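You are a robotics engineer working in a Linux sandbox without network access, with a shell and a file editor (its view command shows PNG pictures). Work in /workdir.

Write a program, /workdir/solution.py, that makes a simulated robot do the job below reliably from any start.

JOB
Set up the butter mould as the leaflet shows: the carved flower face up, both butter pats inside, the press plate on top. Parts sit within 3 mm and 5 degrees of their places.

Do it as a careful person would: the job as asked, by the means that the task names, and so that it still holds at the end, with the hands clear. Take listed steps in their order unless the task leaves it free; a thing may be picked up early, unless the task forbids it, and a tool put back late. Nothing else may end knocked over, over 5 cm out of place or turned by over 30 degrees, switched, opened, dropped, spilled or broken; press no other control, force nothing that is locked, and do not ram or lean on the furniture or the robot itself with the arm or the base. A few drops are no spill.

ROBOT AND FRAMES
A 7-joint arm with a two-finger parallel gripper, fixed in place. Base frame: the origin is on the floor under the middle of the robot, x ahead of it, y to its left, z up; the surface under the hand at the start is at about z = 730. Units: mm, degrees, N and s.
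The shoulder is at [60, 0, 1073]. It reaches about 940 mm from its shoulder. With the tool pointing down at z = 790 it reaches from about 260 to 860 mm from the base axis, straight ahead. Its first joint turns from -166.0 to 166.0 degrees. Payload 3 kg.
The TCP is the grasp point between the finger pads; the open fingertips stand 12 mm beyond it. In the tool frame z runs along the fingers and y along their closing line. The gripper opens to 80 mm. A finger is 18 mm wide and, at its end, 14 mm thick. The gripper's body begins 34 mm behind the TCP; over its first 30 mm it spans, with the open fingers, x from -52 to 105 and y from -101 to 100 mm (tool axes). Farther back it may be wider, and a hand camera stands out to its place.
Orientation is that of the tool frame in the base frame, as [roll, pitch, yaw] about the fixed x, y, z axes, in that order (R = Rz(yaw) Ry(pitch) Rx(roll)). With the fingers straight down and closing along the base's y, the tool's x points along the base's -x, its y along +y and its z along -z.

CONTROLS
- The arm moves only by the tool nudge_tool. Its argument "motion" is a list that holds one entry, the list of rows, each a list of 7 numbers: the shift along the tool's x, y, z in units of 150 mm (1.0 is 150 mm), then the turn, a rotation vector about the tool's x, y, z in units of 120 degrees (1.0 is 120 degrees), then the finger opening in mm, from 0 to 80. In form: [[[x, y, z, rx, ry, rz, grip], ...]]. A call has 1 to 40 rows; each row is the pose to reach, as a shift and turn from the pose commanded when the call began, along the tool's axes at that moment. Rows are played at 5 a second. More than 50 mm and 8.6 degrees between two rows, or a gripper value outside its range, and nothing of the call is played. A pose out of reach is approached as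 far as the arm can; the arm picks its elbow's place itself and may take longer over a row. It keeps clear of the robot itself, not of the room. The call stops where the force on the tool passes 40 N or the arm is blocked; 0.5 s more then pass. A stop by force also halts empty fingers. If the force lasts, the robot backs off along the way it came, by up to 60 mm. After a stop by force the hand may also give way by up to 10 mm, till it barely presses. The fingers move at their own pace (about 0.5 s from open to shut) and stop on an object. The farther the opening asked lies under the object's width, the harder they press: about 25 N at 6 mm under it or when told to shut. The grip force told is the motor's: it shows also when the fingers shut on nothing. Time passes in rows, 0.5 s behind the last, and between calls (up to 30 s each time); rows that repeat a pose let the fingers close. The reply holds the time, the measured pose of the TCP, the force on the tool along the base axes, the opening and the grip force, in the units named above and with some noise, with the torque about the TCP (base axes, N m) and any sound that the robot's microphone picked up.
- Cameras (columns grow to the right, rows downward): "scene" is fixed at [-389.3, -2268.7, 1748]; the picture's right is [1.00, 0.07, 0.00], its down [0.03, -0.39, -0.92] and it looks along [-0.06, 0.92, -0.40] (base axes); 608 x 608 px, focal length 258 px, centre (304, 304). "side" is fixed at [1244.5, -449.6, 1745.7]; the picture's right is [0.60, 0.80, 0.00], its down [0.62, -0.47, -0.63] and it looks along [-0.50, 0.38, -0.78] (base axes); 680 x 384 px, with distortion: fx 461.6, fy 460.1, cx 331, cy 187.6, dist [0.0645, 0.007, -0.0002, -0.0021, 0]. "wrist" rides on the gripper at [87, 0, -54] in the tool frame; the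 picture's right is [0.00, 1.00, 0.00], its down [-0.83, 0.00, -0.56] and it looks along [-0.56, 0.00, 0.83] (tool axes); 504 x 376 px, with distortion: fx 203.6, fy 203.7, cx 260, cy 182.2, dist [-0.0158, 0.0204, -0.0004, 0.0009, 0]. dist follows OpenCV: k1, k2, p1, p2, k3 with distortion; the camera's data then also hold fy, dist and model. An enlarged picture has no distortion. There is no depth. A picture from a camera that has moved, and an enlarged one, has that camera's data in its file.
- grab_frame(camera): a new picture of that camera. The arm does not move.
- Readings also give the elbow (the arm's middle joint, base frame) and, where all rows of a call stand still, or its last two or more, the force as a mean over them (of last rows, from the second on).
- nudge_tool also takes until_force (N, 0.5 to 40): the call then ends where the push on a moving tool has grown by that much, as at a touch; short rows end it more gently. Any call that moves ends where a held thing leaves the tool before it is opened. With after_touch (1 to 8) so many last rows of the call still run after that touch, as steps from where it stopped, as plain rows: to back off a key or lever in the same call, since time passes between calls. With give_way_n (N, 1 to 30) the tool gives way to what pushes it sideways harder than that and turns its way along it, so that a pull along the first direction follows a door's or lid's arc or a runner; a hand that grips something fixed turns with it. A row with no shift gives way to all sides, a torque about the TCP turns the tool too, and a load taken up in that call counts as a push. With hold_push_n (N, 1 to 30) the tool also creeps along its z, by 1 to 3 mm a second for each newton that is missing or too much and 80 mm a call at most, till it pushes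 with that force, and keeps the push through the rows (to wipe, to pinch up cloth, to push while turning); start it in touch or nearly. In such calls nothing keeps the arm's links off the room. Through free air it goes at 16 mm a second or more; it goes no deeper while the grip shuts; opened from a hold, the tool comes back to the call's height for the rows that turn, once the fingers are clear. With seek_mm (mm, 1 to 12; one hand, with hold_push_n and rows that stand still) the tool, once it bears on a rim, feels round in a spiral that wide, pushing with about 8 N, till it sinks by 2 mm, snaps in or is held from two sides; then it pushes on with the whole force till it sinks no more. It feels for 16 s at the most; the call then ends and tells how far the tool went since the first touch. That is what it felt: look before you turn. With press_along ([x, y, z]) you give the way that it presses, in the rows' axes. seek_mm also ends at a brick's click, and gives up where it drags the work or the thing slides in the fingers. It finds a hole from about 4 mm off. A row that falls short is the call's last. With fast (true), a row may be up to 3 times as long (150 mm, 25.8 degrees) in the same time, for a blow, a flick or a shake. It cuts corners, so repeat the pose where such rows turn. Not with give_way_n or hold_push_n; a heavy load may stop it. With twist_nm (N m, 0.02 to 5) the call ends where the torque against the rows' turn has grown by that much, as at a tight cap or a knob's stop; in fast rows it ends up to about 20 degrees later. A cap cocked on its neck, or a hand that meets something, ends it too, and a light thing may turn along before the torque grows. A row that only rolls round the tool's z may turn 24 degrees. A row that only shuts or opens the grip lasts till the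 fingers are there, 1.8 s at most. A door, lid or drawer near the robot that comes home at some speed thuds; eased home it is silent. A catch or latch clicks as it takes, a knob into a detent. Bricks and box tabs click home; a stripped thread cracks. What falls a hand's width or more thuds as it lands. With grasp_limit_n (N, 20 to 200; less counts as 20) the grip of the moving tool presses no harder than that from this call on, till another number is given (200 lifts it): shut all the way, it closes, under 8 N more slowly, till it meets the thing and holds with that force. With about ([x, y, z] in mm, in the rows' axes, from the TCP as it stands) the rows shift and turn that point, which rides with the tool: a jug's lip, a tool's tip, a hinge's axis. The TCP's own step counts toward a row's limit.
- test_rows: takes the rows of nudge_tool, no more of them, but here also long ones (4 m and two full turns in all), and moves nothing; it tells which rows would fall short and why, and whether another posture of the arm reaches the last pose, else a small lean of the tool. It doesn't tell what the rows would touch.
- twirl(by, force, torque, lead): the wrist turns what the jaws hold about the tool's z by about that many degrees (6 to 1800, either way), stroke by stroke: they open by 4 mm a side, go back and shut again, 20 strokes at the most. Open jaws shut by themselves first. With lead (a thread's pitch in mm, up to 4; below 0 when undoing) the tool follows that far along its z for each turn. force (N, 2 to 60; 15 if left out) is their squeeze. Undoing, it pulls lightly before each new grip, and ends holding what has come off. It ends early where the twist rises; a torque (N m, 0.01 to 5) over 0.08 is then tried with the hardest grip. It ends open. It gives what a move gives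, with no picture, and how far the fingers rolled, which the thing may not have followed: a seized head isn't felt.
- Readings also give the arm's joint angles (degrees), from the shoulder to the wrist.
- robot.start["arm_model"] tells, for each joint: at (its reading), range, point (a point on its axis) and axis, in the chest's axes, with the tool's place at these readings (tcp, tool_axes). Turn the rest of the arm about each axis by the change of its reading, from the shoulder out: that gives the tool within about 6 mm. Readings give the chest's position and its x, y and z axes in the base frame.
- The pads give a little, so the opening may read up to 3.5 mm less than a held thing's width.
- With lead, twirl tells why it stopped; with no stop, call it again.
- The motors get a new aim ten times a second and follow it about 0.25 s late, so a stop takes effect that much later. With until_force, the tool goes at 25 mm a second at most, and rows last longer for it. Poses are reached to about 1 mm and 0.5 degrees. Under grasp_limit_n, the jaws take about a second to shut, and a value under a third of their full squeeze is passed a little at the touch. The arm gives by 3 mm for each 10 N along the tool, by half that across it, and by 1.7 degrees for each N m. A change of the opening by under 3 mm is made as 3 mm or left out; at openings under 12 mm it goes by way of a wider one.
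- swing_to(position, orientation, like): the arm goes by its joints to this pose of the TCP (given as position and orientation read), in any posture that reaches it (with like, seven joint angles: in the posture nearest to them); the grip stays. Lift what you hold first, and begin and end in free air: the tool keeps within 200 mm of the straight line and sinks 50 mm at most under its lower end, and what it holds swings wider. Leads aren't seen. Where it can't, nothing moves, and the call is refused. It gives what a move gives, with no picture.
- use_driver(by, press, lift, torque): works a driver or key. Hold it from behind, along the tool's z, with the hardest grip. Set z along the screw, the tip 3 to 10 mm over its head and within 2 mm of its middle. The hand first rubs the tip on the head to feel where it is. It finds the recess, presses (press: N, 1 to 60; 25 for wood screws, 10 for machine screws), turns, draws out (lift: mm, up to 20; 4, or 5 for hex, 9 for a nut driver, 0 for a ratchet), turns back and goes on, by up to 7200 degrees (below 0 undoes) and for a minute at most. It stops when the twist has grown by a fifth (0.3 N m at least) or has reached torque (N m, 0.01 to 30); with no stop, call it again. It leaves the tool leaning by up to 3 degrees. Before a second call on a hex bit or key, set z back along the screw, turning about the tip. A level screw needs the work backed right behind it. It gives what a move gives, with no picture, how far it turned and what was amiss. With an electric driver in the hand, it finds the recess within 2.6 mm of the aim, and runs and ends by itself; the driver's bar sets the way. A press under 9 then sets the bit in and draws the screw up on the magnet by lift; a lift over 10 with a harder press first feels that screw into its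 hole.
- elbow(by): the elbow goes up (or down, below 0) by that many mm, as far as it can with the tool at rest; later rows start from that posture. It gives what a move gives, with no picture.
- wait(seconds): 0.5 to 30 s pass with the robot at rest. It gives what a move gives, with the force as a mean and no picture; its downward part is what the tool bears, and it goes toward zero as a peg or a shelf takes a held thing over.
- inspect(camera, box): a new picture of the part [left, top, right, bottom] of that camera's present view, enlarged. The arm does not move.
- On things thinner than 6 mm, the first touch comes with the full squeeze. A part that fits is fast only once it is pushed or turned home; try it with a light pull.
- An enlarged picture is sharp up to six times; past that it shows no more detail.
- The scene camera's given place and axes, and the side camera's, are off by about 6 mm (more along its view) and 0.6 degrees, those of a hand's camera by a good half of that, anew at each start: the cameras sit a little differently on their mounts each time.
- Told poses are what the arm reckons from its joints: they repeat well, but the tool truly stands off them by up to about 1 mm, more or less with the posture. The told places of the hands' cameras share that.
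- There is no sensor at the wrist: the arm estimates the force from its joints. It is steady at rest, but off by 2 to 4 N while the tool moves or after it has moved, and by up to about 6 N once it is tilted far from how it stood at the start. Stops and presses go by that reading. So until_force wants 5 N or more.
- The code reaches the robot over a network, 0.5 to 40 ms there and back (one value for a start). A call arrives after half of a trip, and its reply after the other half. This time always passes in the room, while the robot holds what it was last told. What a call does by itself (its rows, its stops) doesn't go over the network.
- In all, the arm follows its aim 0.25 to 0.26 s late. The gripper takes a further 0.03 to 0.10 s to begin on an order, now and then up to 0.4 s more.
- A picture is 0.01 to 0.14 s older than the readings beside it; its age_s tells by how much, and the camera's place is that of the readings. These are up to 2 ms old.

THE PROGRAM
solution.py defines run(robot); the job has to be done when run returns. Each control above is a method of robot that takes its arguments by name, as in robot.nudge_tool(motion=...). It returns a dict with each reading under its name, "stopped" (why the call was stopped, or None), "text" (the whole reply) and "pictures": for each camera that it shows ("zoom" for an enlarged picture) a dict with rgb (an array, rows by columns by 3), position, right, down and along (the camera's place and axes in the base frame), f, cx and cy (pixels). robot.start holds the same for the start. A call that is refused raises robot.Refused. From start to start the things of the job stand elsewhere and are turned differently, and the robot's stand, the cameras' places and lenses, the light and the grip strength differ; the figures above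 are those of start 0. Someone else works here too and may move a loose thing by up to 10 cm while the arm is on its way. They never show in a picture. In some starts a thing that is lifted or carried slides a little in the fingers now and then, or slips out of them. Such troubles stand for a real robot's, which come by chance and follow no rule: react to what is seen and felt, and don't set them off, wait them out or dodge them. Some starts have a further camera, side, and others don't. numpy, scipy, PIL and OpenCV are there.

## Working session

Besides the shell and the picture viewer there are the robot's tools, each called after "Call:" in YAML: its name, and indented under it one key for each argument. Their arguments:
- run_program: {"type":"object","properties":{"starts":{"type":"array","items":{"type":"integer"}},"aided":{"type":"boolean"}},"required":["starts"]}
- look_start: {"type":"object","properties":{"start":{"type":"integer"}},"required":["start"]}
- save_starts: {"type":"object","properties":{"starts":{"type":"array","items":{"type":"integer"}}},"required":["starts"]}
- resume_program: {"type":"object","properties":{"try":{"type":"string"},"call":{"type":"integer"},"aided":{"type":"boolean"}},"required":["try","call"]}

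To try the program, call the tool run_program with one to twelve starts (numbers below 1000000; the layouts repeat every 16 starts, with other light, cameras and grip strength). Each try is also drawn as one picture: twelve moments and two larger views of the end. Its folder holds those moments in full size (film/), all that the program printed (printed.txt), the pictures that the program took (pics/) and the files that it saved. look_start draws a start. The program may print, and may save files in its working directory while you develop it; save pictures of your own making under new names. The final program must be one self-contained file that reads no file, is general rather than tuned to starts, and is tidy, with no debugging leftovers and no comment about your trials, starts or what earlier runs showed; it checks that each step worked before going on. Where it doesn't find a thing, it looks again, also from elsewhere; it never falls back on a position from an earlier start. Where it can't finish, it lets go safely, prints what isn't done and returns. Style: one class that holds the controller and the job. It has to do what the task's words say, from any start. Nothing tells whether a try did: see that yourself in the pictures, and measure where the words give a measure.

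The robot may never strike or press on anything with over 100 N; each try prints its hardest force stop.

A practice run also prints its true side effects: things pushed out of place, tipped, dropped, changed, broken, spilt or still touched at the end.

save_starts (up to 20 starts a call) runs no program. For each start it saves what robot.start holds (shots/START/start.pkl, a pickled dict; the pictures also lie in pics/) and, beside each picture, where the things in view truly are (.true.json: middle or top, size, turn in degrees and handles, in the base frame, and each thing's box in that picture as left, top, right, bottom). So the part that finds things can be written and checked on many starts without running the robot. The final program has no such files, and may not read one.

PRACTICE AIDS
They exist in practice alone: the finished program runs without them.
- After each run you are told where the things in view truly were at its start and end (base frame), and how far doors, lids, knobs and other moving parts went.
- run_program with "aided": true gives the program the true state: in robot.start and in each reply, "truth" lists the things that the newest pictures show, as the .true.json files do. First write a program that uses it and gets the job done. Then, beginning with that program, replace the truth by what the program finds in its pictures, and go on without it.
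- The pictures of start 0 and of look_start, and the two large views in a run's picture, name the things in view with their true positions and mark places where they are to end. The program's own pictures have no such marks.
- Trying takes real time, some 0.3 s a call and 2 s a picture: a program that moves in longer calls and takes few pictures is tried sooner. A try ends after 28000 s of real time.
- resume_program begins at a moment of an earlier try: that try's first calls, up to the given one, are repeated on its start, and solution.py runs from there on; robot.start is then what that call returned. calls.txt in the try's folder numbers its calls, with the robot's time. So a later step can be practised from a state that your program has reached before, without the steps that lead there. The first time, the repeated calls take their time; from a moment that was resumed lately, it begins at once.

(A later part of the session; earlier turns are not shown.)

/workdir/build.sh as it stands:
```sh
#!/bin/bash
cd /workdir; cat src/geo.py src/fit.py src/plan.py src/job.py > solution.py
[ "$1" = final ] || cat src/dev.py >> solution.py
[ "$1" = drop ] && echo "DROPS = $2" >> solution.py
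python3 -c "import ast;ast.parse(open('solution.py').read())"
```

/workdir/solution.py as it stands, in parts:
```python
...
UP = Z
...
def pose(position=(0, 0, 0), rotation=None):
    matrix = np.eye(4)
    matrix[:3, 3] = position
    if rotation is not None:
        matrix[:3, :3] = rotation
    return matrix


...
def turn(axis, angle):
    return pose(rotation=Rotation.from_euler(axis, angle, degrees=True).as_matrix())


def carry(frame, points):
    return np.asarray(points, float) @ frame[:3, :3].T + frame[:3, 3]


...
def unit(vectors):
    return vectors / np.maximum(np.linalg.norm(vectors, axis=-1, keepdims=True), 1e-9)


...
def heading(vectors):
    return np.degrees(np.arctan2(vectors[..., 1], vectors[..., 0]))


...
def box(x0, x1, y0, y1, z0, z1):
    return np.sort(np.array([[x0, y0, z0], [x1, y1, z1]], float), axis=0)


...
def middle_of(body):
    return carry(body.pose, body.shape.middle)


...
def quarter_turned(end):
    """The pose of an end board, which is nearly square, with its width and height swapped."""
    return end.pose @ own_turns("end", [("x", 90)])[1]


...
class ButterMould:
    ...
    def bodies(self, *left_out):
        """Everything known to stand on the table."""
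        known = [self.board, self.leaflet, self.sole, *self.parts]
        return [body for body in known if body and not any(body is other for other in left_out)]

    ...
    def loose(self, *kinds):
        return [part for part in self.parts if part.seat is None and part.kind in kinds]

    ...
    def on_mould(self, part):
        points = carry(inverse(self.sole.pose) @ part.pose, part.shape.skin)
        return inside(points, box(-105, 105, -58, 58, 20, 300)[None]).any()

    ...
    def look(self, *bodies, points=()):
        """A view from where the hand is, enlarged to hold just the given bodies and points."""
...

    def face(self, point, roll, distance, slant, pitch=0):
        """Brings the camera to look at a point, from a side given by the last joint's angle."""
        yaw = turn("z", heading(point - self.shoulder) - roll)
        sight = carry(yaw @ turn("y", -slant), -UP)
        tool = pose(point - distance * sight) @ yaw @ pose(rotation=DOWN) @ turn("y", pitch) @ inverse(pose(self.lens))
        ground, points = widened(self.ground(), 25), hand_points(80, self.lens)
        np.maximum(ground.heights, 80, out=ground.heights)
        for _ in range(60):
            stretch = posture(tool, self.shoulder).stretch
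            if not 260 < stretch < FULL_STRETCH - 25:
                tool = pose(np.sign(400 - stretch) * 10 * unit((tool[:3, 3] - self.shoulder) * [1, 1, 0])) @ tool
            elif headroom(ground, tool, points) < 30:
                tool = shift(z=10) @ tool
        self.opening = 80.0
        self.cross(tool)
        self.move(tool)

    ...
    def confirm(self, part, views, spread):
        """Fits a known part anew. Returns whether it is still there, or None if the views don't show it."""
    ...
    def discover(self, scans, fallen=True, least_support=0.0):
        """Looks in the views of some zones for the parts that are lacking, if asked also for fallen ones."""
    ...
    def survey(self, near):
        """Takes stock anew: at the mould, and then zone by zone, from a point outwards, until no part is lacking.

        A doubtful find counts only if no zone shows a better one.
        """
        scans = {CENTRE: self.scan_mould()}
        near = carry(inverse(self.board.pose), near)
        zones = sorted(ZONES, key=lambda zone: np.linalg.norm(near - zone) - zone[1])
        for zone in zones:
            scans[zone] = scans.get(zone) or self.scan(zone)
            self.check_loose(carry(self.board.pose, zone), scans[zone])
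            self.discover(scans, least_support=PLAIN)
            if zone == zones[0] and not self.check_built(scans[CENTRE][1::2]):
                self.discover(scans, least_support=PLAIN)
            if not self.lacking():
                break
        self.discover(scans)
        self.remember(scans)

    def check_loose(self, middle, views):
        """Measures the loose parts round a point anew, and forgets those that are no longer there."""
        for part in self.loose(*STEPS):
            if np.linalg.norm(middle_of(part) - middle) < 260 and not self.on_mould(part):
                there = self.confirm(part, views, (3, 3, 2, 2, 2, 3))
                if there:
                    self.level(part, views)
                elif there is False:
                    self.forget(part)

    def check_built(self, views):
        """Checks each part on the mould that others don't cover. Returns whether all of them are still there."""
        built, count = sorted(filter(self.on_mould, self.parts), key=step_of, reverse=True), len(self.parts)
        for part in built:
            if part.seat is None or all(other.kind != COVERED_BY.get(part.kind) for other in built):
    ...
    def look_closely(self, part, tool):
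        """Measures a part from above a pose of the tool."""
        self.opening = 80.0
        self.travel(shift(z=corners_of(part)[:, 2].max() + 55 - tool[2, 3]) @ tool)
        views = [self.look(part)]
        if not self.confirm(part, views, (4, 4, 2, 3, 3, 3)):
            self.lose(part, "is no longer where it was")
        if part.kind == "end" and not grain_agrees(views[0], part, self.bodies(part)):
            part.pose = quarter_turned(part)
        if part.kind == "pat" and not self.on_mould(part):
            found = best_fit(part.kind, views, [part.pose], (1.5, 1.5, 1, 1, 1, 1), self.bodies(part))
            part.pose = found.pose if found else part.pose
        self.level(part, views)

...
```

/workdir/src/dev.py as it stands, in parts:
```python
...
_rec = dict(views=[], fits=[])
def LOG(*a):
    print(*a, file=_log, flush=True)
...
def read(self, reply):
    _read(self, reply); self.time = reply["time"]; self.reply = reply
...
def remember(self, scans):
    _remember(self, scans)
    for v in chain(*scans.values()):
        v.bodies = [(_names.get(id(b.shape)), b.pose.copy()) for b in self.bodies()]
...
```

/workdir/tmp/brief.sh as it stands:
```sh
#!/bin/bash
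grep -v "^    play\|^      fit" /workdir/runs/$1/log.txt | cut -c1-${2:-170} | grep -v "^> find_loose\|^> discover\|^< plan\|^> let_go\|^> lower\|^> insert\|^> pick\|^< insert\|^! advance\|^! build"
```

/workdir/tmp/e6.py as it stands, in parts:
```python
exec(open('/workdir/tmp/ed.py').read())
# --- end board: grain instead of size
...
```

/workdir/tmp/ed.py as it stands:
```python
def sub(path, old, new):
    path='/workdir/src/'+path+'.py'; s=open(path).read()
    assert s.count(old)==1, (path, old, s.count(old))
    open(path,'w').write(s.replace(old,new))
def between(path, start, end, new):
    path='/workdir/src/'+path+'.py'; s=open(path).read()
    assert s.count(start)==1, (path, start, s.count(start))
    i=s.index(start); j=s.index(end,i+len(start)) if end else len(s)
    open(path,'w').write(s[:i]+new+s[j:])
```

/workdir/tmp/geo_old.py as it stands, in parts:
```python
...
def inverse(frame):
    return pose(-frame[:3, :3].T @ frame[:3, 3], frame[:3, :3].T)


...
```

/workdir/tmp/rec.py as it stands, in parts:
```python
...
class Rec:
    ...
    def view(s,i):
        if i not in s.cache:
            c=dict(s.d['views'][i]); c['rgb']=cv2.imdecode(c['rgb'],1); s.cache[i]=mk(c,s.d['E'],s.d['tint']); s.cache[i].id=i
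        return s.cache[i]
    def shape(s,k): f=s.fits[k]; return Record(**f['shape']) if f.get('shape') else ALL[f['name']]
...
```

View /workdir/runs/033_start18/film.png

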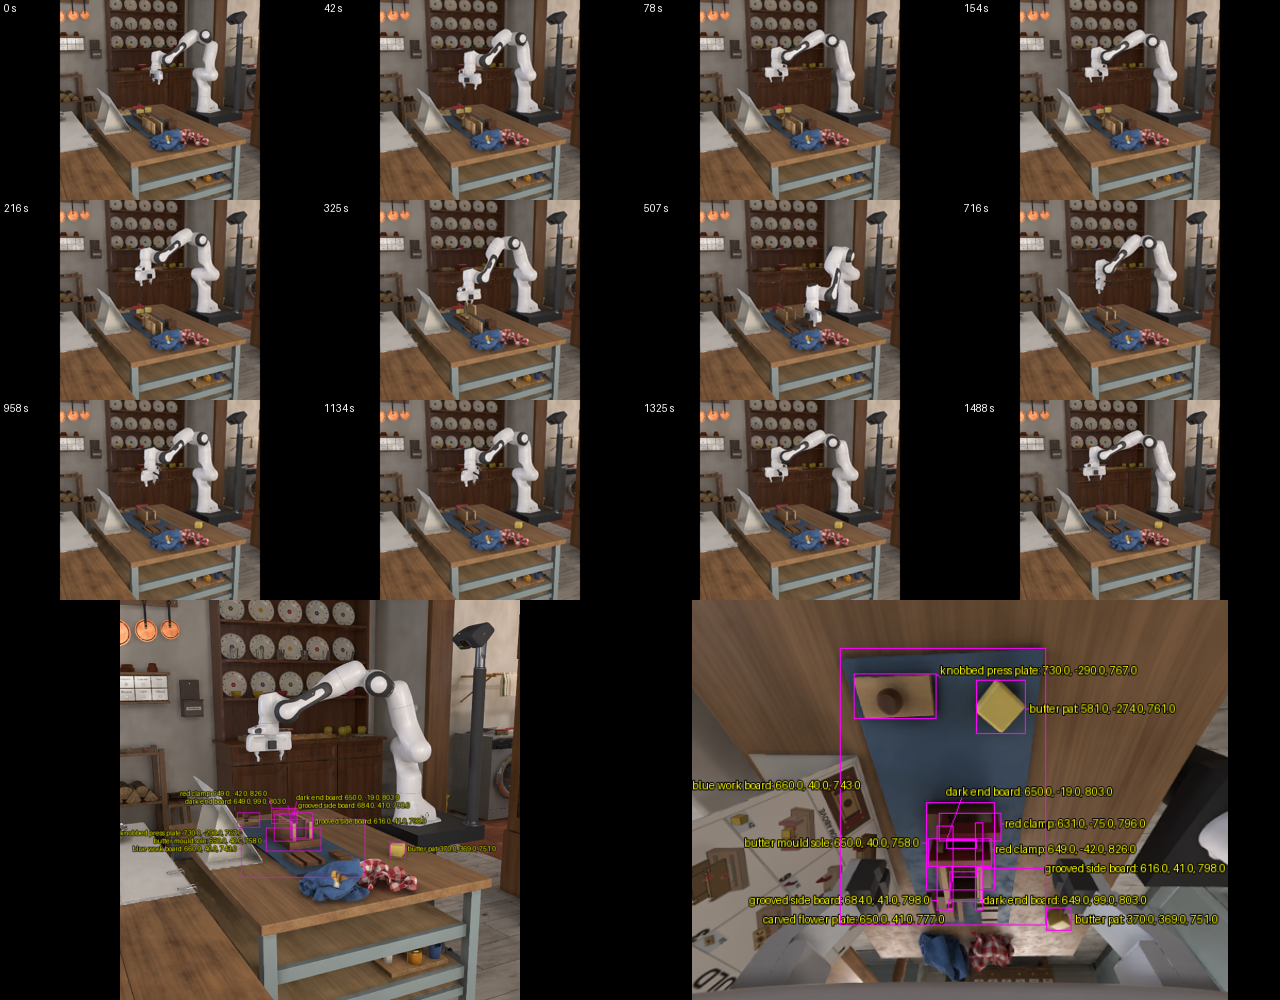

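```bash
cd /workdir && grep -v "^    play" runs/033_start31/log.txt | awk '/end board was dropped/{p=1} /advance clamp/{p=0} p' | grep -v "fit#.*\(mould\|side\|pat\|clamp\|press\|flower\)" | cut -c1-190 | head -60
```

```text
! insert: RuntimeError('the end board was dropped for practice')
! advance: RuntimeError('the end board was dropped for practice')
! build: RuntimeError('the end board was dropped for practice')
> build  t=403 call=217 cpu=139
> survey  t=403 call=217 cpu=139
      fit#174 end v [70, 71, 72] [-262.26  -67.05    3.35   -0.1     0.14   -0.61] d [-0.64  0.07  0.99 -0.16 -0.   -0.94] s=0.89 e=0.58 n=272
      fit#175 end v [70, 71, 72] [-262.1   -66.91    2.35    0.08    0.12   -0.46] d [ 0.14  0.04  0.19 -0.01  0.01  0.15] s=0.90 e=0.63 n=271
      fit#176 end v 64..72 [-319.62  -59.18    2.21    0.71   -0.25   -0.58] d [ 0.1   0.73  0.55  0.22 -0.05 -0.06] s=0.31 e=0.68 n=438
> find_loose end  True t=435 call=243 cpu=141
      fit#177 end v 64..72 [-263.76   18.8    52.95  108.7    -9.35  -14.03] d [-1.08 -0.45  0.3  -0.97  0.77  0.75] s=0.89 e=0.57 n=580
      fit#178 end v 64..72 [-271.25  -21.92   73.7  -159.55   19.93    4.77] d [-0.44 -0.24 -0.16  0.99  0.51  1.18] s=0.89 e=0.65 n=577
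      fit#179 end v 64..72 [-270.48  -22.06   74.09 -159.7    19.24    5.41] d [ 0.74 -0.49 -0.59 -1.03 -0.19 -0.12] s=0.88 e=0.61 n=581
      fit#180 end v 64..72 [63.46  2.05 29.24  1.54 -4.37  0.54] d [-0.45  2.72 -1.18  1.85  0.34  0.25] s=0.55 e=0.52 n=304
      fit#181 end v 64..72 [-63.12   5.57  27.62   0.47  -0.4   -6.72] d [-0.64  4.87  0.66  2.83  0.99  2.49] s=0.47 e=0.66 n=386
      fit#182 end v 64..72 [-295.4   -63.66    0.65   -3.42   -3.26    6.13] d [ 2.23 -3.36 -0.51 -2.37 -1.65  1.23] s=0.42 e=0.75 n=432
< find_loose end [-263.76   18.8    52.95  108.7    -9.35  -14.03] mid [640.57 413.62 782.16] s=0.89 c=0.99 e=0.57 n=580
< misfit side [0.31 0.36]
< misfit side [0.14 0.1 ]
< survey 
   side [  0.  34.  20.  -0.  -0. 180.] seat=0 racked=False
   end [-262.1   -66.91    2.35    0.08    0.12   -0.46] seat=None racked=True
   pat [ 199.3  -107.74   -0.77    0.07    0.11   -8.62] seat=None racked=False
   pat [220.26   5.27  -0.66   0.15   0.02  89.19] seat=None racked=False
   clamp [373.35 -24.41  -1.     0.17  -0.11 170.78] seat=None racked=False
   clamp [ 304.87 -155.33  -11.06    0.14    0.05   71.72] seat=None racked=False
   flower [ 0. -0. 30.  0. -0.  0.] seat=0 racked=False
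   press [363.91 101.26  -0.8    0.16  -0.08 144.7 ] seat=None racked=False
   side [  0. -34.  20.   0.  -0.   0.] seat=1 racked=False
   end [-271.73  -22.33   73.51 -159.49   20.08    4.02] seat=None racked=False
> advance end t=435 call=243 cpu=151
< plan cost=0.41 grip=[ 0.  0. 54.  0.  0. 90.] w=10 open=34.0 rel=22 target=[59.5  0.  30.   0.  -0.   0. ]
< plan cost=0.45 grip=[ 0.  0. 54.  0.  0. 90.] w=10 open=34.0 rel=22 target=[-59.5   0.   30.    0.   -0.    0. ]
< plan cost=1.07 grip=[   0.     -7.     22.    127.28 -127.28    0.  ] w=10 open=34.0 rel=22 target=[ 59.5   0.   96.  180.    0.    0. ]
< plan cost=1.11 grip=[   0.     -7.     22.    127.28 -127.28    0.  ] w=10 open=34.0 rel=22 target=[-59.5   0.   96.  180.    0.    0. ]
> pick end   t=435 call=243 cpu=152
      fit#185 end v [73] [-262.17  -66.98    2.62    0.34    0.38   -0.43] d [-0.08 -0.07  0.27  0.26  0.27  0.03] s=0.97 e=0.18 n=93
      fit#186 end v [73] [-261.94  -66.91    2.21    0.11    0.16   -0.49] d [ 0.08  0.21  0.06  0.03  0.05 -0.06] s=0.97 e=0.20 n=93
< plan cost=0.41 grip=[ 0.  0. 54.  0.  0. 90.] w=10 open=34.0 rel=22 target=[59.5  0.  30.   0.  -0.   0. ]
< pick gap=10.0 at [584.9  403.83 742.09   0.06   0.02 -90.83]
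> insert  0 t=461 call=250 cpu=152
      fit#187 end v [74] [ 59.34  -2.29 118.32  -6.66  -0.29  -0.27] d [-0.16 -0.13 -0.15 -0.87 -0.29 -0.23] s=0.99 e=0.17 n=93
      fit#188 end v [74] [ 59.33  -2.13 118.2   -6.75  -0.29  -0.27] d [-0.17  0.04 -0.25 -0.96 -0.29 -0.23] s=0.99 e=0.16 n=93
< see_work seat [59.29 -0.02 30.    0.   -0.    0.14] grip [ 0.44 -0.96 53.95  0.97 -0.51 90.23]
      fit#192 end v [75] [ 59.48  -1.55 117.86  -5.99  -0.33  -0.36] d [ 0.35  0.38 -0.29 -0.02 -0.11 -0.13] s=0.99 e=0.15 n=93
      fit#193 end v [75] [ 59.47  -1.25 117.7   -5.94  -0.33  -0.36] d [ 0.34  0.69 -0.41  0.03 -0.11 -0.13] s=0.99 e=0.15 n=93
< see_work seat [59.3   0.03 30.    0.   -0.    0.17] grip [ 0.21 -1.35 54.24  1.07 -0.43 90.36]
      fit#197 end v [76] [ 59.44  -1.34 102.94  -5.87   0.01   0.16] d [-0.14 -0.05  0.1  -0.04 -0.06  0.07] s=0.98 e=0.15 n=93
      fit#198 end v [76] [ 59.44  -1.36 102.96  -5.88   0.     0.16] d [-0.14 -0.07  0.11 -0.05 -0.06  0.07] s=0.99 e=0.15 n=93
< see_work seat [59.19  0.12 30.    0.   -0.    0.12] grip [ 0.41 -1.35 54.14  1.15 -0.42 90.29]
      fit#202 end v [77] [58.69  0.79 87.17 -0.02 -0.12  0.16] d [ 0.01  0.67 -0.12  0.06 -0.08  0.04] s=0.98 e=0.21 n=86
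      fit#203 end v [77] [58.68  1.9  86.8   0.24 -0.13  0.14] d [ 0.01  1.77 -0.48  0.32 -0.09  0.03] s=0.98 e=0.20 n=86
< see_work seat [59.3   0.02 30.   -0.    0.   -0.11] grip [ 0.47 -1.95 54.26  1.17 -0.3  90.24]
> lower  0  t=486 call=262 cpu=153
      fit#207 end v [78] [59.12  0.96 81.6   0.02 -0.17  0.09] d [ 0.04  0.28 -0.35  0.14 -0.01 -0.02] s=0.99 e=0.20 n=82
      fit#208 end v [78] [59.1   1.64 81.37  0.2  -0.16  0.07] d [ 0.02  0.96 -0.58  0.33 -0.01 -0.04] s=0.98 e=0.20 n=84
< see_work seat [59.32  0.02 30.   -0.    0.   -0.04] grip [ 0.44 -2.1  54.62  1.07 -0.18 90.26]
      fit#212 end v [79] [59.02  0.85 62.    0.11 -0.25  0.16] d [-0.16  0.05  0.14  0.02 -0.05  0.06] s=0.99 e=0.22 n=70
      fit#213 end v [79] [59.    2.65 61.11  1.94 -0.15  0.22] d [-0.18  1.85 -0.75  1.85  0.05  0.12] s=0.99 e=0.27 n=68
< see_work seat [59.35 -0.03 30.   -0.    0.   -0.15] grip [ 0.65 -2.13 54.48  1.09 -0.12 90.2 ]
      fit#217 end v [80] [59.26  0.44 43.75  0.06 -0.24  0.38] d [ 0.21 -0.43  0.47  0.01 -0.    0.2 ] s=0.97 e=0.19 n=56
```

```bash
cd /workdir && n=$(grep -n "fingers missed" runs/033_start19/log.txt | head -1 | cut -d: -f1); sed -n "$((n-12)),$((n))p" runs/033_start19/log.txt | cut -c1-170; bash tmp/brief.sh 033_start19 150 | grep -n "flower" | head -20; echo; n=$(grep -n "fingers missed" runs/033_start32/log.txt | head -1 | cut -d: -f1); sed -n "$((n-14)),$((n))p" runs/033_start32/log.txt | cut -c1-170
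```

```text
< plan cost=4.58 grip=[-42.   0.  14.   0.   0.   0.] w=54 open=78.0 rel=66 target=[ -0.   0.  30.  -0.   0. 180.]
> pick flower   t=89 call=60 cpu=87
    play 20 [195.43  69.67 129.83] err [ 0.04 -0.22 -0.23] gap=80.1 g=0.2 F=[1.1, -1.6, -2.0] str=647 J=[50, 48, -19, 78, 17, 56, 41] 
    play 4 [173.77  89.4   94.88] err [-0.47 -0.33  0.97] gap=80.1 g=0.0 F=[0.2, -1.6, -2.2] str=665 J=[53, 56, -22, 71, 22, 57, 73] 
    play 5 u [173.55  90.08  68.88] err [-0.33  0.23 -0.08] gap=80.1 g=0.1 F=[1.0, -0.5, -0.6] str=666 J=[48, 57, -14, 71, 15, 54, 76] 
      fit#66 flower v [20] [214.16  90.81   0.78   0.04  -0.03   0.07] d [-0.88  0.44  1.1  -0.23 -0.18 -0.25] s=0.99 e=0.09 n=127
      fit#67 flower v [20] [215.87  90.81  -0.33   0.25   0.15   0.06] d [ 1.74 -0.03  0.01 -0.   -0.01 -0.01] s=0.96 e=0.29 n=110
< plan cost=4.62 grip=[-42.    0.   15.5   0.    0.    0. ] w=54 open=78.0 rel=66 target=[ -0.   0.  30.  -0.   0. 180.]
    play 4 [173.48  90.01  68.98] err [-0.16  0.09 -0.15] gap=80.1 g=0.1 F=[0.9, -0.5, -0.5] str=667 J=[48, 57, -14, 71, 15, 54, 76] 
    play 10 u [173.4   91.02  15.48] err [ 0.51  0.32 -0.19] gap=80.1 g=0.1 F=[0.3, -1.6, -0.3] str=673 J=[47, 63, -13, 68, 15, 50, 76] 
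    play 4 [174.03  91.37  15.28] err [-0.28  0.58  0.06] gap=46.1 g=0.0 F=[2.6, -0.4, -0.5] str=673 J=[47, 63, -13, 68, 15, 50, 77] 
    play 4 [174.03  91.37  15.28] err [-0.19  0.4   0.05] gap=78.0 g=0.0 F=[2.6, -0.3, -0.6] str=673 J=[47, 63, -13, 68, 15, 50, 77] 
! pick: RuntimeError('the fingers missed the flower plate')
9:< find_loose flower [215.21  90.71  -0.11   2.98  -0.34   0.06] mid [681.64 433.34 746.72] s=0.95 c=1.00 e=0.44 n=617
20:   flower [215.03  90.38  -0.33   0.27   0.15   0.32] seat=None racked=False
22:> advance flower t=89 call=60 cpu=87
23:! pick: RuntimeError('the fingers missed the flower plate')
36:   flower [220.16  85.08  -0.63   0.09   0.1    0.95] seat=None racked=False
38:> advance flower t=172 call=94 cpu=91
39:! pick: RuntimeError('the flower plate is no longer where it was')
43:< find_loose flower [244.65  85.29   0.12   2.72  -0.82   0.44] mid [698.6  408.38 747.22] s=0.97 c=1.00 e=0.44 n=562
54:   flower [244.64  85.24  -0.6    0.11   0.07   0.82] seat=None racked=False
55:> advance flower t=218 call=124 cpu=111
62:> check_placed flower 0 t=280 call=148 cpu=113
64:< misfit flower [0.68 2.12]
72:< misfit flower [0.5  2.19]
82:   flower [  0.   0.  30.  -0.  -0. 180.] seat=0 racked=False
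146:   flower [ -0.   0.  30.   0.   0. 180.] seat=0 racked=False
270:   flower [ -0.   0.  30.  -0.   0. 180.] seat=0 racked=False
353:   flower [ -0.  -0.  30.  -0.   0. 180.] seat=0 racked=False

> advance end t=516 call=263 cpu=202
< plan cost=1.74 grip=[ 0. -7. 63.  0.  0. 90.] w=10 open=34.0 rel=22 target=[59.5 -0.  30.  -0.  -0.  -0. ]
< plan cost=1.76 grip=[ 0. -7. 63.  0.  0. 90.] w=10 open=34.0 rel=22 target=[-59.5  -0.   30.   -0.   -0.   -0. ]
< plan cost=1.22 grip=[  0.   0.  54.  -0.  -0. -90.] w=10 open=34.0 rel=22 target=[ 59.5  -0.   30.   -0.    0.  180. ]
< plan cost=1.24 grip=[  0.   0.  54.  -0.  -0. -90.] w=10 open=34.0 rel=22 target=[-59.5  -0.   30.   -0.    0.  180. ]
> pick end   t=516 call=263 cpu=203
    play 20 [-264.73  -58.17  141.58] err [0.55 0.3  0.72] gap=80.0 g=0.1 F=[0.7, 0.6, 1.0] str=588 J=[17, 36, 7, 98, 28, 41, -6] 
    play 1 [-264.94  -60.75  134.88] err [ 0.36  0.23 -0.5 ] gap=80.0 g=0.0 F=[2.1, 0.1, 0.2] str=585 J=[17, 37, 7, 99, 31, 40, -2] 
      fit#191 end v [76] [-287.67  -58.85   16.93   38.63   -1.38  175.72] d [ 0.08 -1.23 -0.36 -0.79 -0.02  0.19] s=0.97 e=0.09 n=126
< plan cost=1.25 grip=[  0.   0.  54.  -0.  -0. -90.] w=10 open=34.0 rel=22 target=[-59.5  -0.   30.   -0.    0.  180. ]
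    play 4 [-264.63  -60.45  134.38] err [-0.05 -0.32 -0.02] gap=34.2 g=0.0 F=[1.0, 0.5, -0.8] str=586 J=[17, 37, 7, 99, 31, 40, -2] 
    play 14 u [-265.1   -59.22   65.88] err [-0.46  0.04  0.1 ] gap=34.2 g=0.1 F=[0.3, 2.1, 0.3] str=593 J=[16, 44, 8, 97, 32, 34, -5] 
    play 4 [-259.49  -58.17   66.49] err [-1.4  -4.81 -2.82] gap=22.3 g=43.8 F=[1.0, -9.2, 0.9] str=592 J=[17, 44, 7, 97, 32, 34, -4] 
    play 4 [-259.79  -57.76   66.09] err [-0.4   0.11  0.49] gap=33.9 g=0.0 F=[0.3, 1.5, -0.2] str=592 J=[17, 44, 7, 97, 32, 34, -4] 
! pick: RuntimeError('the fingers missed the end board')
```

```bash
cd /workdir && grep -v "^    play" runs/033_start31/log.txt | awk '/end board was dropped/{p=1} /advance clamp/{p=0} p' | grep -v "fit#.*\(mould\|side\|pat\|clamp\|press\|flower\)" | cut -c1-170 | awk '/> pick end/{n++} n==2' | head -12; sed -n 1,200p tmp/rec.py | head -70
```

```text
> pick end   t=511 call=285 cpu=156
      fit#229 end v [87] [-272.34  -24.46   73.74 -158.11   20.54    3.77] d [-0.38  1.94 -0.25  1.25  0.14  0.42] s=0.90 e=0.24 n=48
< plan cost=0.94 grip=[   0.      0.     22.    123.4  -123.4     8.09] w=10 open=34.0 rel=22 target=[-59.5   0.   96.  180.   -0.   -0. ]
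< pick gap=10.0 at [627.88 414.36 812.95 -98.98 129.37 -18.2 ]
> insert  1 t=529 call=293 cpu=156
      fit#230 end v [88] [-59.65   6.78 182.62 173.61  -0.2    0.02] d [-0.51 -1.28  1.06 -0.34  0.04  0.24] s=0.98 e=0.21 n=82
      fit#231 end v [88] [-59.68   6.03 181.19 175.19  -0.12   0.08] d [-0.54 -0.68  2.57  1.24  0.08  0.2 ] s=0.99 e=0.20 n=84
< see_work seat [-59.58   0.06  30.     0.    -0.     0.47] grip [   0.5     1.35   21.05  123.34 -123.87    7.71]
      fit#235 end v [89] [-59.65   6.49 183.46 173.4    0.22   0.2 ] d [-0.11 -0.48  0.39 -0.28  0.03  0.17] s=0.99 e=0.18 n=84
      fit#236 end v [89] [-59.69   5.99 182.7  177.13   0.2    0.31] d [-0.16 -0.06  1.2   3.45  0.11  0.2 ] s=0.97 e=0.16 n=82
< see_work seat [-59.61   0.07  30.     0.    -0.     0.41] grip [   0.61    1.72   20.66  123.31 -124.22    7.44]
      fit#240 end v [90] [-58.88   6.24 167.59 173.69   1.02   0.14] d [ 0.02 -0.85  0.55 -0.32  0.04 -0.09] s=0.99 e=0.20 n=84
exec(open('/workdir/tmp/lib.py').read())
ALL=dict(SHAPES,sole=SOLE,leaflet=LEAFLET,zone=LEAFLET_ZONE,board=WORK_BOARD)
class Rec:
        s.d=pickle.load(open(f'/workdir/runs/{path}/rec.pkl','rb')); s.fits=s.d['fits']; s.cache={}
        if int(path[:3])<=25: t=s.d['tint']; s.d['tint']=np.float32([t[0]+t[1],t[1]-t[0],t[2]])
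    def view(s,i):
        if i not in s.cache:
            c=dict(s.d['views'][i]); c['rgb']=cv2.imdecode(c['rgb'],1); s.cache[i]=mk(c,s.d['E'],s.d['tint']); s.cache[i].id=i
        return s.cache[i]
    def shape(s,k): f=s.fits[k]; return Record(**f['shape']) if f.get('shape') else ALL[f['name']]
    def bodies(s,k): return [Record(shape=ALL[n],pose=p,name=n) for n,p in s.fits[k]['bodies']]
    def showfit(s,k,which='pose',others=False):
        f=s.fits[k]; out=[]
        for i in f['views'][-3:]:
            v=s.view(i); im=draw(v,[Record(shape=s.shape(k),pose=f[which])],s.bodies(k))
            if others: im=draw(v,[b for b in s.bodies(k) if b.name not in('zone','board','leaflet')],s.bodies(k)+[Record(shape=s.shape(k),pose=f[which])],im,(255,0,255))
            out.append(im)
        return out
if __name__=='__main__':
    r=Rec(sys.argv[1]); ims=[]
    for a in sys.argv[3:]:
        if a[0]=='v': ims.append(r.view(int(a[1:])).rgb)
        elif a[0]=='e': ims+=r.showfit(int(a[1:]),'expected')
        elif a[0]=='o': ims+=r.showfit(int(a[1:]),'pose',True)
        else: ims+=r.showfit(int(a))
    mont([i[::-1,::-1] for i in ims],int(sys.argv[2]),'/workdir/tmp/a.png')
```

```bash
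cd /workdir && export OMP_NUM_THREADS=1 && python3 tmp/rec.py 033_start31 2 v87 229 v88 v89
```

```text
(no output)
```

View /workdir/tmp/a.png

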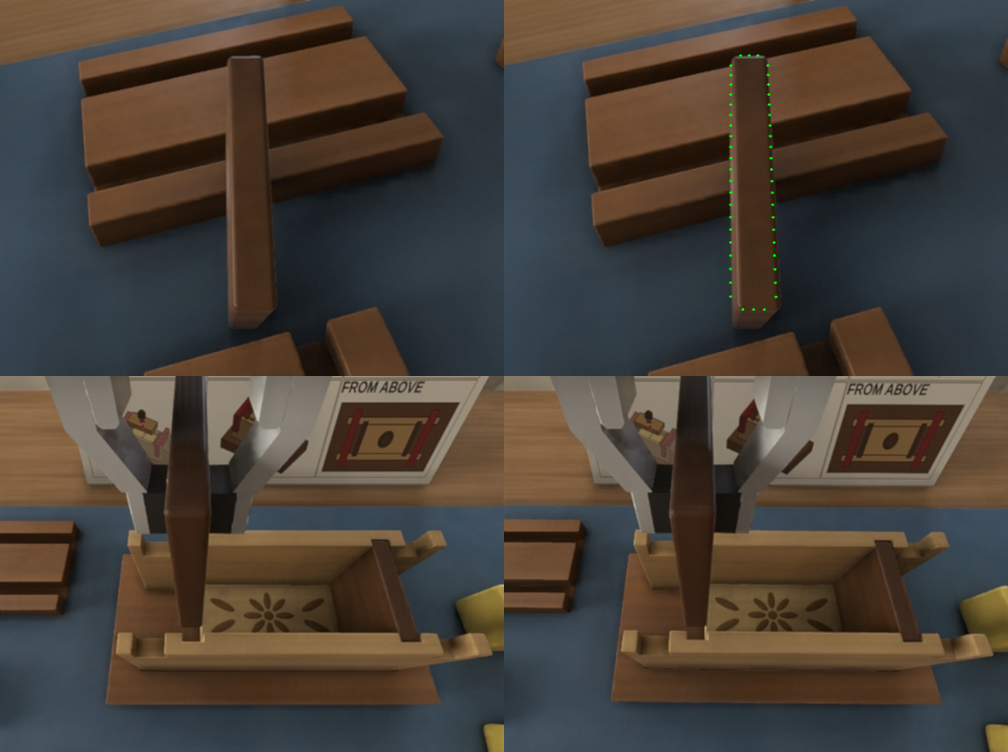

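```bash
cd /workdir && cat > tmp/e7.py <<'EOF'
exec(open('/workdir/tmp/ed.py').read())
sub('job', 'box(-105, 105, -58, 58, 20, 300)', 'box(-120, 120, -58, 58, 20, 300)')
sub('job', '''        if part.kind == "end" and not grain_agrees(views[0], part, self.bodies(part)):
            part.pose = quarter_turned(part)
''', '')
sub('job', '''    def face(self, point, roll, distance, slant, pitch=0):
        """Brings the camera to look at a point, from a side given by the last joint's angle."""
        yaw = turn("z", heading(point - self.shoulder) - roll)
        sight = carry(yaw @ turn("y", -slant), -UP)
''', '''    def sight(self, point, roll, slant):
        """The direction in which a point is seen at a slant, from a side given by the last joint's angle."""
        return carry(turn("yz", (-slant, heading(point - self.shoulder) - roll)), -UP)

    def face(self, point, roll, distance, slant, pitch=0):
        """Brings the camera to look at a point."""
        yaw, sight = turn("z", heading(point - self.shoulder) - roll), self.sight(point, roll, slant)
''')
sub('job', '''        self.discover(scans)
        self.remember(scans)

''', '''        self.discover(scans)
        self.remember(scans)
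        for part in self.loose("end"):
            if not part.racked:
                self.read_grain(part)

    def read_grain(self, part):
        """Looks at the face of a fallen end board, whose grain tells its width from its height."""
        middle = middle_of(part)
        roll, slant = max(product(range(-135, 91, 45), (20, 50)),
                          key=lambda way: abs(self.sight(middle, *way) @ part.pose[:3, 0]))
        self.face(middle, roll, 170, slant, 25 - slant)
        views = [self.look(part)]
        if self.confirm(part, views, (3, 3, 2, 2, 2, 2)) and not grain_agrees(views[0], part, self.bodies(part)):
            part.pose = quarter_turned(part)

''')
EOF
python3 tmp/e7.py && cat >> src/dev.py <<'EOF'
_grain = grain_agrees
def grain_agrees(view, body, bodies):
    r = _grain(view, body, bodies)
    sight = unit(carry(inverse(body.pose), view.camera[:3, 3]) - body.shape.middle)
    LOG("< grain", r, "view", view.id, "fit", len(_rec["fits"]) - 1, "sight", sight)
    return r
EOF
./build.sh drop "dict(end=1, side=0)" && grep -c . solution.py
```

```text
1707
```

Call:
run_program:
  starts: [31,33,34,35]

```text
start 31: the program ran to its end; ended at 873 s after 513 calls; force stops 0; side effects: none; picture: runs/034_start31/film.png
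truly, at the start (base frame, mm): carved flower plate middle [782.0, -38.0, 747.0], turned 107.0 degrees; grooved side board middle [687.0, 395.0, 780.0], turned -90.0 degrees; dark end board middle [585.0, 458.0, 775.0], turned -90.0 degrees; red clamp middle [493.0, -164.0, 756.0], turned 161.0 degrees; butter pat middle [542.0, -59.0, 761.0], turned 81.0 degrees; grooved side board middle [743.0, 395.0, 780.0], turned -90.0 degrees; dark end board middle [585.0, 402.0, 775.0], turned -90.0 degrees; red clamp middle [624.0, -233.0, 766.0], turned -99.0 degrees; butter pat middle [655.0, -80.0, 761.0], turned -90.0 degrees; knobbed press plate middle [750.0, -224.0, 767.0], turned 55.0 degrees; butter mould sole middle [650.0, 140.0, 758.0], turned -90.0 degrees; blue work board middle [660.0, 140.0, 743.0], turned -90.0 degrees; butter mould leaflet middle [935.0, 120.0, 863.0], turned -90.0 degrees
truly, at the end (base frame, mm): carved flower plate middle [650.0, 141.0, 777.0], turned 90.0 degrees; grooved side board middle [684.0, 141.0, 798.0], turned 90.0 degrees; dark end board middle [649.0, 200.0, 803.0], turned -90.0 degrees; red clamp middle [650.0, 224.0, 826.0], turned 90.0 degrees; butter pat middle [651.0, 116.0, 805.0], turned 90.0 degrees; grooved side board middle [616.0, 141.0, 798.0], turned -90.0 degrees; dark end board middle [649.0, 82.0, 803.0], turned -90.0 degrees; red clamp middle [650.0, 58.0, 826.0], turned -90.0 degrees; butter pat middle [651.0, 166.0, 805.0], turned -90.0 degrees; knobbed press plate middle [651.0, 141.0, 853.0], turned 90.0 degrees; butter mould sole middle [650.0, 140.0, 758.0], turned -90.0 degrees; blue work board middle [660.0, 140.0, 743.0], turned -90.0 degrees; butter mould leaflet middle [935.0, 120.0, 863.0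], turned -90.0 degrees
Setback: the end board was dropped for practice.
Setback: the butter pat slipped out of the fingers.
The butter mould is set up.
views 157 cpu 158

start 33: the program ran to its end; ended at 1004 s after 584 calls; force stops 0; side effects: none; picture: runs/034_start33/film.png
truly, at the start (base frame, mm): carved flower plate middle [647.0, 470.0, 747.0], turned -45.0 degrees; grooved side board middle [277.0, 765.0, 780.0], turned -45.0 degrees; dark end board middle [161.0, 738.0, 775.0], turned -45.0 degrees; red clamp middle [527.0, 257.0, 761.0], turned -111.0 degrees; butter pat middle [513.0, 377.0, 761.0], turned 130.0 degrees; grooved side board middle [317.0, 805.0, 780.0], turned -45.0 degrees; dark end board middle [200.0, 698.0, 775.0], turned -45.0 degrees; red clamp middle [717.0, 297.0, 761.0], turned 119.0 degrees; butter pat middle [558.0, 441.0, 761.0], turned -109.0 degrees; knobbed press plate middle [783.0, 399.0, 767.0], turned 167.0 degrees
truly, at the end (base frame, mm): grooved side board middle [407.0, 535.0, 798.0], turned -45.0 degrees; dark end board middle [473.0, 518.0, 803.0], turned -45.0 degrees; red clamp middle [373.0, 619.0, 826.0], turned -45.0 degrees; grooved side board middle [456.0, 584.0, 798.0], turned 135.0 degrees; dark end board middle [390.0, 602.0, 803.0], turned -45.0 degrees; red clamp middle [490.0, 501.0, 826.0], turned 135.0 degrees; knobbed press plate middle [433.0, 561.0, 853.0], turned 135.0 degrees; butter mould sole middle [431.0, 559.0, 758.0], turned -45.0 degrees; blue work board middle [438.0, 566.0, 743.0], turned -45.0 degrees; butter mould leaflet middle [656.0, 734.0, 863.0], turned -46.0 degrees
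Setback: the end board was dropped for practice.
Setback: the butter pat does not sit in its place.
Setback: the press plate does not sit in its place.
The butter mould is set up.
views 181 cpu 153

start 34: the program ran to its end; ended at 1181 s after 657 calls; force stops 0; side effects: none; picture: runs/034_start34/film.png
truly, at the start (base frame, mm): carved flower plate middle [747.0, -197.0, 747.0], turned -19.0 degrees; grooved side board middle [687.0, 295.0, 780.0], turned -90.0 degrees; dark end board middle [585.0, 358.0, 775.0], turned -90.0 degrees; red clamp middle [600.0, -260.0, 766.0], turned -90.0 degrees; butter pat middle [527.0, -194.0, 761.0], turned 51.0 degrees; grooved side board middle [743.0, 295.0, 780.0], turned -90.0 degrees; dark end board middle [585.0, 302.0, 775.0], turned -90.0 degrees; red clamp middle [549.0, -352.0, 761.0], turned -10.0 degrees; butter pat middle [617.0, -164.0, 761.0], turned 17.0 degrees; knobbed press plate middle [730.0, -290.0, 767.0], turned 0.0 degrees; butter mould sole middle [650.0, 40.0, 758.0], turned -90.0 degrees; blue work board middle [660.0, 40.0, 743.0], turned -90.0 degrees
truly, at the end (base frame, mm): carved flower plate middle [650.0, 40.0, 777.0], turned 90.0 degrees; grooved side board middle [684.0, 41.0, 798.0], turned 90.0 degrees; dark end board middle [650.0, -19.0, 803.0], turned -90.0 degrees; red clamp middle [650.0, 124.0, 826.0], turned -90.0 degrees; butter pat middle [649.0, 66.0, 805.0], turned 90.0 degrees; grooved side board middle [616.0, 41.0, 798.0], turned -90.0 degrees; dark end board middle [650.0, 100.0, 802.0], turned -90.0 degrees; red clamp middle [650.0, -42.0, 826.0], turned 91.0 degrees; butter pat middle [651.0, 14.0, 805.0], turned -90.0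 degrees; knobbed press plate middle [651.0, 41.0, 853.0], turned 91.0 degrees; butter mould sole middle [650.0, 40.0, 758.0], turned -90.0 degrees; blue work board middle [660.0, 40.0, 743.0], turned -90.0 degrees; butter mould leaflet middle [931.0, 11.0, 863.0], turned -92.0 degrees
truly, parts that move: pink tartlet box right lid wing turns from 90 (shut) to 0 (open) degrees: 0 at the start, 0 to 0 on the way, 0 at the end
Setback: the end board was dropped for practice.
Setback: the end board would not go in.
Setback: the butter pat does not sit in its place.
The butter mould is set up.
views 197 cpu 181

start 35: the program ran to its end; ended at 1371 s after 757 calls; force stops 0; side effects: none; picture: runs/034_start35/film.png
truly, at the start (base frame, mm): carved flower plate middle [682.0, 435.0, 747.0], turned -45.0 degrees; grooved side board middle [312.0, 730.0, 780.0], turned -45.0 degrees; dark end board middle [196.0, 702.0, 775.0], turned -45.0 degrees; red clamp middle [588.0, 320.0, 766.0], turned 40.0 degrees; butter pat middle [498.0, 266.0, 751.0], turned -145.0 degrees; grooved side board middle [352.0, 769.0, 780.0], turned -45.0 degrees; dark end board middle [235.0, 663.0, 775.0], turned -45.0 degrees; red clamp middle [679.0, 241.0, 766.0], turned -45.0 degrees; butter pat middle [626.0, 371.0, 761.0], turned -45.0 degrees; knobbed press plate middle [817.0, 378.0, 767.0], turned -49.0 degrees; breakfast tray middle [555.0, 202.0, 580.0], turned -45.0 degrees
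truly, at the end (base frame, mm): grooved side board middle [442.0, 500.0, 798.0], turned -45.0 degrees; dark end board middle [509.0, 482.0, 803.0], turned -45.0 degrees; red clamp middle [407.0, 583.0, 826.0], turned 135.0 degrees; butter pat middle [447.0, 543.0, 805.0], turned -44.0 degrees; grooved side board middle [491.0, 549.0, 798.0], turned 135.0 degrees; dark end board middle [424.0, 565.0, 803.0], turned -45.0 degrees; red clamp middle [526.0, 466.0, 826.0], turned -45.0 degrees; butter pat middle [486.0, 507.0, 805.0], turned -44.0 degrees; knobbed press plate middle [467.0, 526.0, 853.0], turned -44.0 degrees; butter mould sole middle [467.0, 524.0, 758.0], turned -45.0 degrees; blue work board middle [474.0, 531.0, 743.0], turned -45.0 degrees; butter mould leaflet middle [651.0, 714.0, 863.0], turned -44.0 degrees
Setback: the side board slipped out of the fingers.
Setback: the end board was dropped for practice.
Setback: the end board slipped out of the fingers.
Setback: the end board slipped out of the fingers.
Setback: the press plate does not sit in its place.
The butter mould is set up.
views 222 cpu 254
```

```bash
cd /workdir && grep -H "< grain" runs/034_start*/log.txt | cut -c1-120; bash tmp/brief.sh 034_start34 150 | awk '/dropped for practice/{p=1} /advance clamp/{p=0} p' | grep -v "^   \(pat\|clamp\|press\|flower\|side\)\|misfit side" | head -70
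```

```text
runs/034_start31/log.txt:< grain True view 63 fit 145 sight [ 0.76  0.17 -0.63]
runs/034_start33/log.txt:< grain True view 63 fit 139 sight [1.   0.06 0.07]
runs/034_start34/log.txt:< grain True view 63 fit 141 sight [0.96 0.26 0.11]
runs/034_start34/log.txt:< grain True view 112 fit 312 sight [-0.7  -0.02 -0.72]
runs/034_start35/log.txt:< grain False view 70 fit 176 sight [ 0.73 -0.26  0.63]
runs/034_start35/log.txt:< grain False view 78 fit 198 sight [ 0.98 -0.03  0.2 ]
runs/034_start35/log.txt:< grain False view 128 fit 303 sight [ 0.97 -0.21 -0.07]
! insert: RuntimeError('the end board was dropped for practice')
> build  t=322 call=180 cpu=94
> survey  t=322 call=180 cpu=94
< find_loose end [-206.05  -35.48    4.64  126.35   -1.21  127.06] mid [611.7  213.22 744.94] s=0.95 c=0.99 e=0.39 n=714
< grain True view 63 fit 141 sight [0.96 0.26 0.11]
< survey 
   end [-317.88  -64.51    0.98    0.3     0.02   -0.09] seat=None racked=True
   end [-174.73  -69.3     1.59  -70.03  -67.53  -69.9 ] seat=None racked=False
> advance end t=369 call=209 cpu=107
< pick gap=9.9 at [583.61 358.13 741.7   -0.02  -0.04 -89.83]
< see_work seat [59.62  0.23 30.    0.    0.   -0.36] grip [-0.36  0.09 43.45  0.76 -0.55 90.07]
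< see_work seat [59.57  0.23 30.    0.    0.   -0.36] grip [-0.11 -0.1  43.52  1.22 -0.85 90.09]
< see_work seat [59.64  0.28 30.    0.    0.   -0.55] grip [-0.22 -0.25 43.59  1.41 -0.88 90.02]
< see_work seat [59.51  0.22 30.   -0.    0.   -0.77] grip [-0.1  -0.43 43.88  1.42 -0.78 90.02]
< see_work seat [59.52  0.28 30.   -0.    0.   -0.81] grip [-0.08 -0.78 43.92  1.49 -0.76 90.  ]
< see_work seat [59.44  0.18 30.    0.    0.   -0.71] grip [ 0.02 -0.47 43.82  1.37 -0.6  90.05]
< see_work seat [59.52  0.16 30.    0.   -0.   -0.54] grip [-0.01 -0.25 43.52  1.58 -0.82 90.06]
< lower True [59.42 -0.58 30.29 -0.23 -0.13 -0.91]
> check_placed end 0 t=421 call=239 cpu=109
> check_mould t=421 call=239 cpu=109
< misfit end [1.49 0.71]
> advance end t=434 call=251 cpu=111
> make_way end t=434 call=251 cpu=111
> carry_aside end  t=434 call=251 cpu=111
< carry_aside False
> carry_aside end  t=434 call=251 cpu=113
< pick gap=63.8 at [578.93 212.76 742.95 125.29   2.26 125.65]
> set_down   t=478 call=260 cpu=134
< carry_aside True
> advance end t=497 call=272 cpu=135
> make_way end t=497 call=272 cpu=135
> carry_aside end  t=497 call=272 cpu=135
< pick gap=65.0 at [450.49 315.35 734.72 -34.88 -85.01 -34.88]
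> set_down   t=521 call=280 cpu=142
< carry_aside True
> advance end t=543 call=292 cpu=143
< pick gap=9.9 at [ 428.68  337.94  795.72 -166.65   68.04   -0.  ]
< see_work seat [-59.24   0.08  30.     0.     0.    -0.04] grip [   0.07   -0.39   21.59  127.15 -127.35    0.14]
< see_work seat [-59.19   0.21  30.     0.     0.    -0.1 ] grip [   0.6     2.33   17.24 -126.86  126.41    0.67]
< see_work seat [-59.24   0.2   30.    -0.     0.    -0.09] grip [   0.45    2.42   17.07 -126.93  126.11    0.67]
< see_work seat [-59.54  -0.49  30.    -0.    -0.    -0.  ] grip [  -0.05    2.44   19.51 -126.96  126.4     0.7 ]
< see_work seat [-59.62   0.21  30.    -0.     0.    -0.44] grip [   0.48    1.91   17.88 -126.84  126.34    0.63]
< see_work seat [-59.66   0.16  30.    -0.     0.    -0.18] grip [   0.19    1.97   17.61 -126.71  126.44    0.33]
< see_work seat [-59.55  -1.06  30.     0.    -0.     0.05] grip [  -0.15    2.33   20.62 -125.86  125.61    2.39]
< see_work seat [-59.61   0.14  30.    -0.     0.    -0.14] grip [  -0.08    1.75   21.5  -125.52  125.68    2.79]
< see_work seat [-59.69   0.21  30.    -0.     0.    -0.02] grip [  -0.21    1.43   21.84 -125.42  125.72    2.79]
< see_work seat [-59.57   2.13  30.     0.    -0.     0.36] grip [  -0.04   -0.96   24.13 -124.    124.43    5.37]
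< see_work seat [-59.63   0.07  30.    -0.     0.    -0.01] grip [  -0.04   -1.25   24.7  -123.72  124.44    5.84]
< see_work seat [-59.52   0.3   30.    -0.     0.    -0.08] grip [  -0.22   -1.13   24.72 -123.62  124.47    6.1 ]
< see_work seat [-59.62  -1.72  30.     0.    -0.     0.03] grip [  -0.35   -1.38   25.12 -123.58  124.32    5.98]
< see_work seat [-59.78   0.2   30.    -0.     0.    -0.01] grip [  -0.2    -1.75   25.49 -123.31  124.28    6.3 ]
< see_work seat [-59.72   0.19  30.    -0.     0.    -0.05] grip [  -0.59   -1.97   25.51 -123.25  124.08    6.49]
< see_work seat [-59.57   0.08  30.     0.     0.     0.16] grip [  -0.55   -1.83   25.81 -123.07  124.05    6.66]
< see_work seat [-59.6    0.13  30.    -0.     0.    -0.1 ] grip [  -0.62   -2.19   26.43 -122.77  123.73    7.27]
< see_work seat [-59.56   0.21  30.    -0.     0.    -0.08] grip [  -0.55   -2.3    26.68 -122.59  123.61    7.54]
< see_work seat [-59.42  -0.6   30.     0.     0.     0.08] grip [  -0.33   -2.35   26.57 -122.37  123.47    7.55]
< lower False [-59.63   2.72 152.28 179.09  -0.06   0.48]
! insert: RuntimeError('the end board would not go in')
> free_hand t=695 call=363 cpu=147
> set_down   t=695 call=363 cpu=148
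> build  t=715 call=374 cpu=148
> survey  t=715 call=374 cpu=148
< misfit end [0.63 0.47]
< grain True view 112 fit 312 sight [-0.7  -0.02 -0.72]
< survey 
   end [59.5  0.  30.   0.  -0.   0. ] seat=0 racked=False
   end [ 379.27 -246.93   53.61  164.23  -70.79    2.99] seat=None racked=False
> advance end t=742 call=391 cpu=150
< pick gap=9.9 at [ 400.86 -339.86  795.7    67.21 -166.98    0.  ]
< see_work seat [-59.46   0.14  30.    -0.     0.    -0.22] grip [  -0.3     0.96   21.85 -127.27  127.27    0.06]
```

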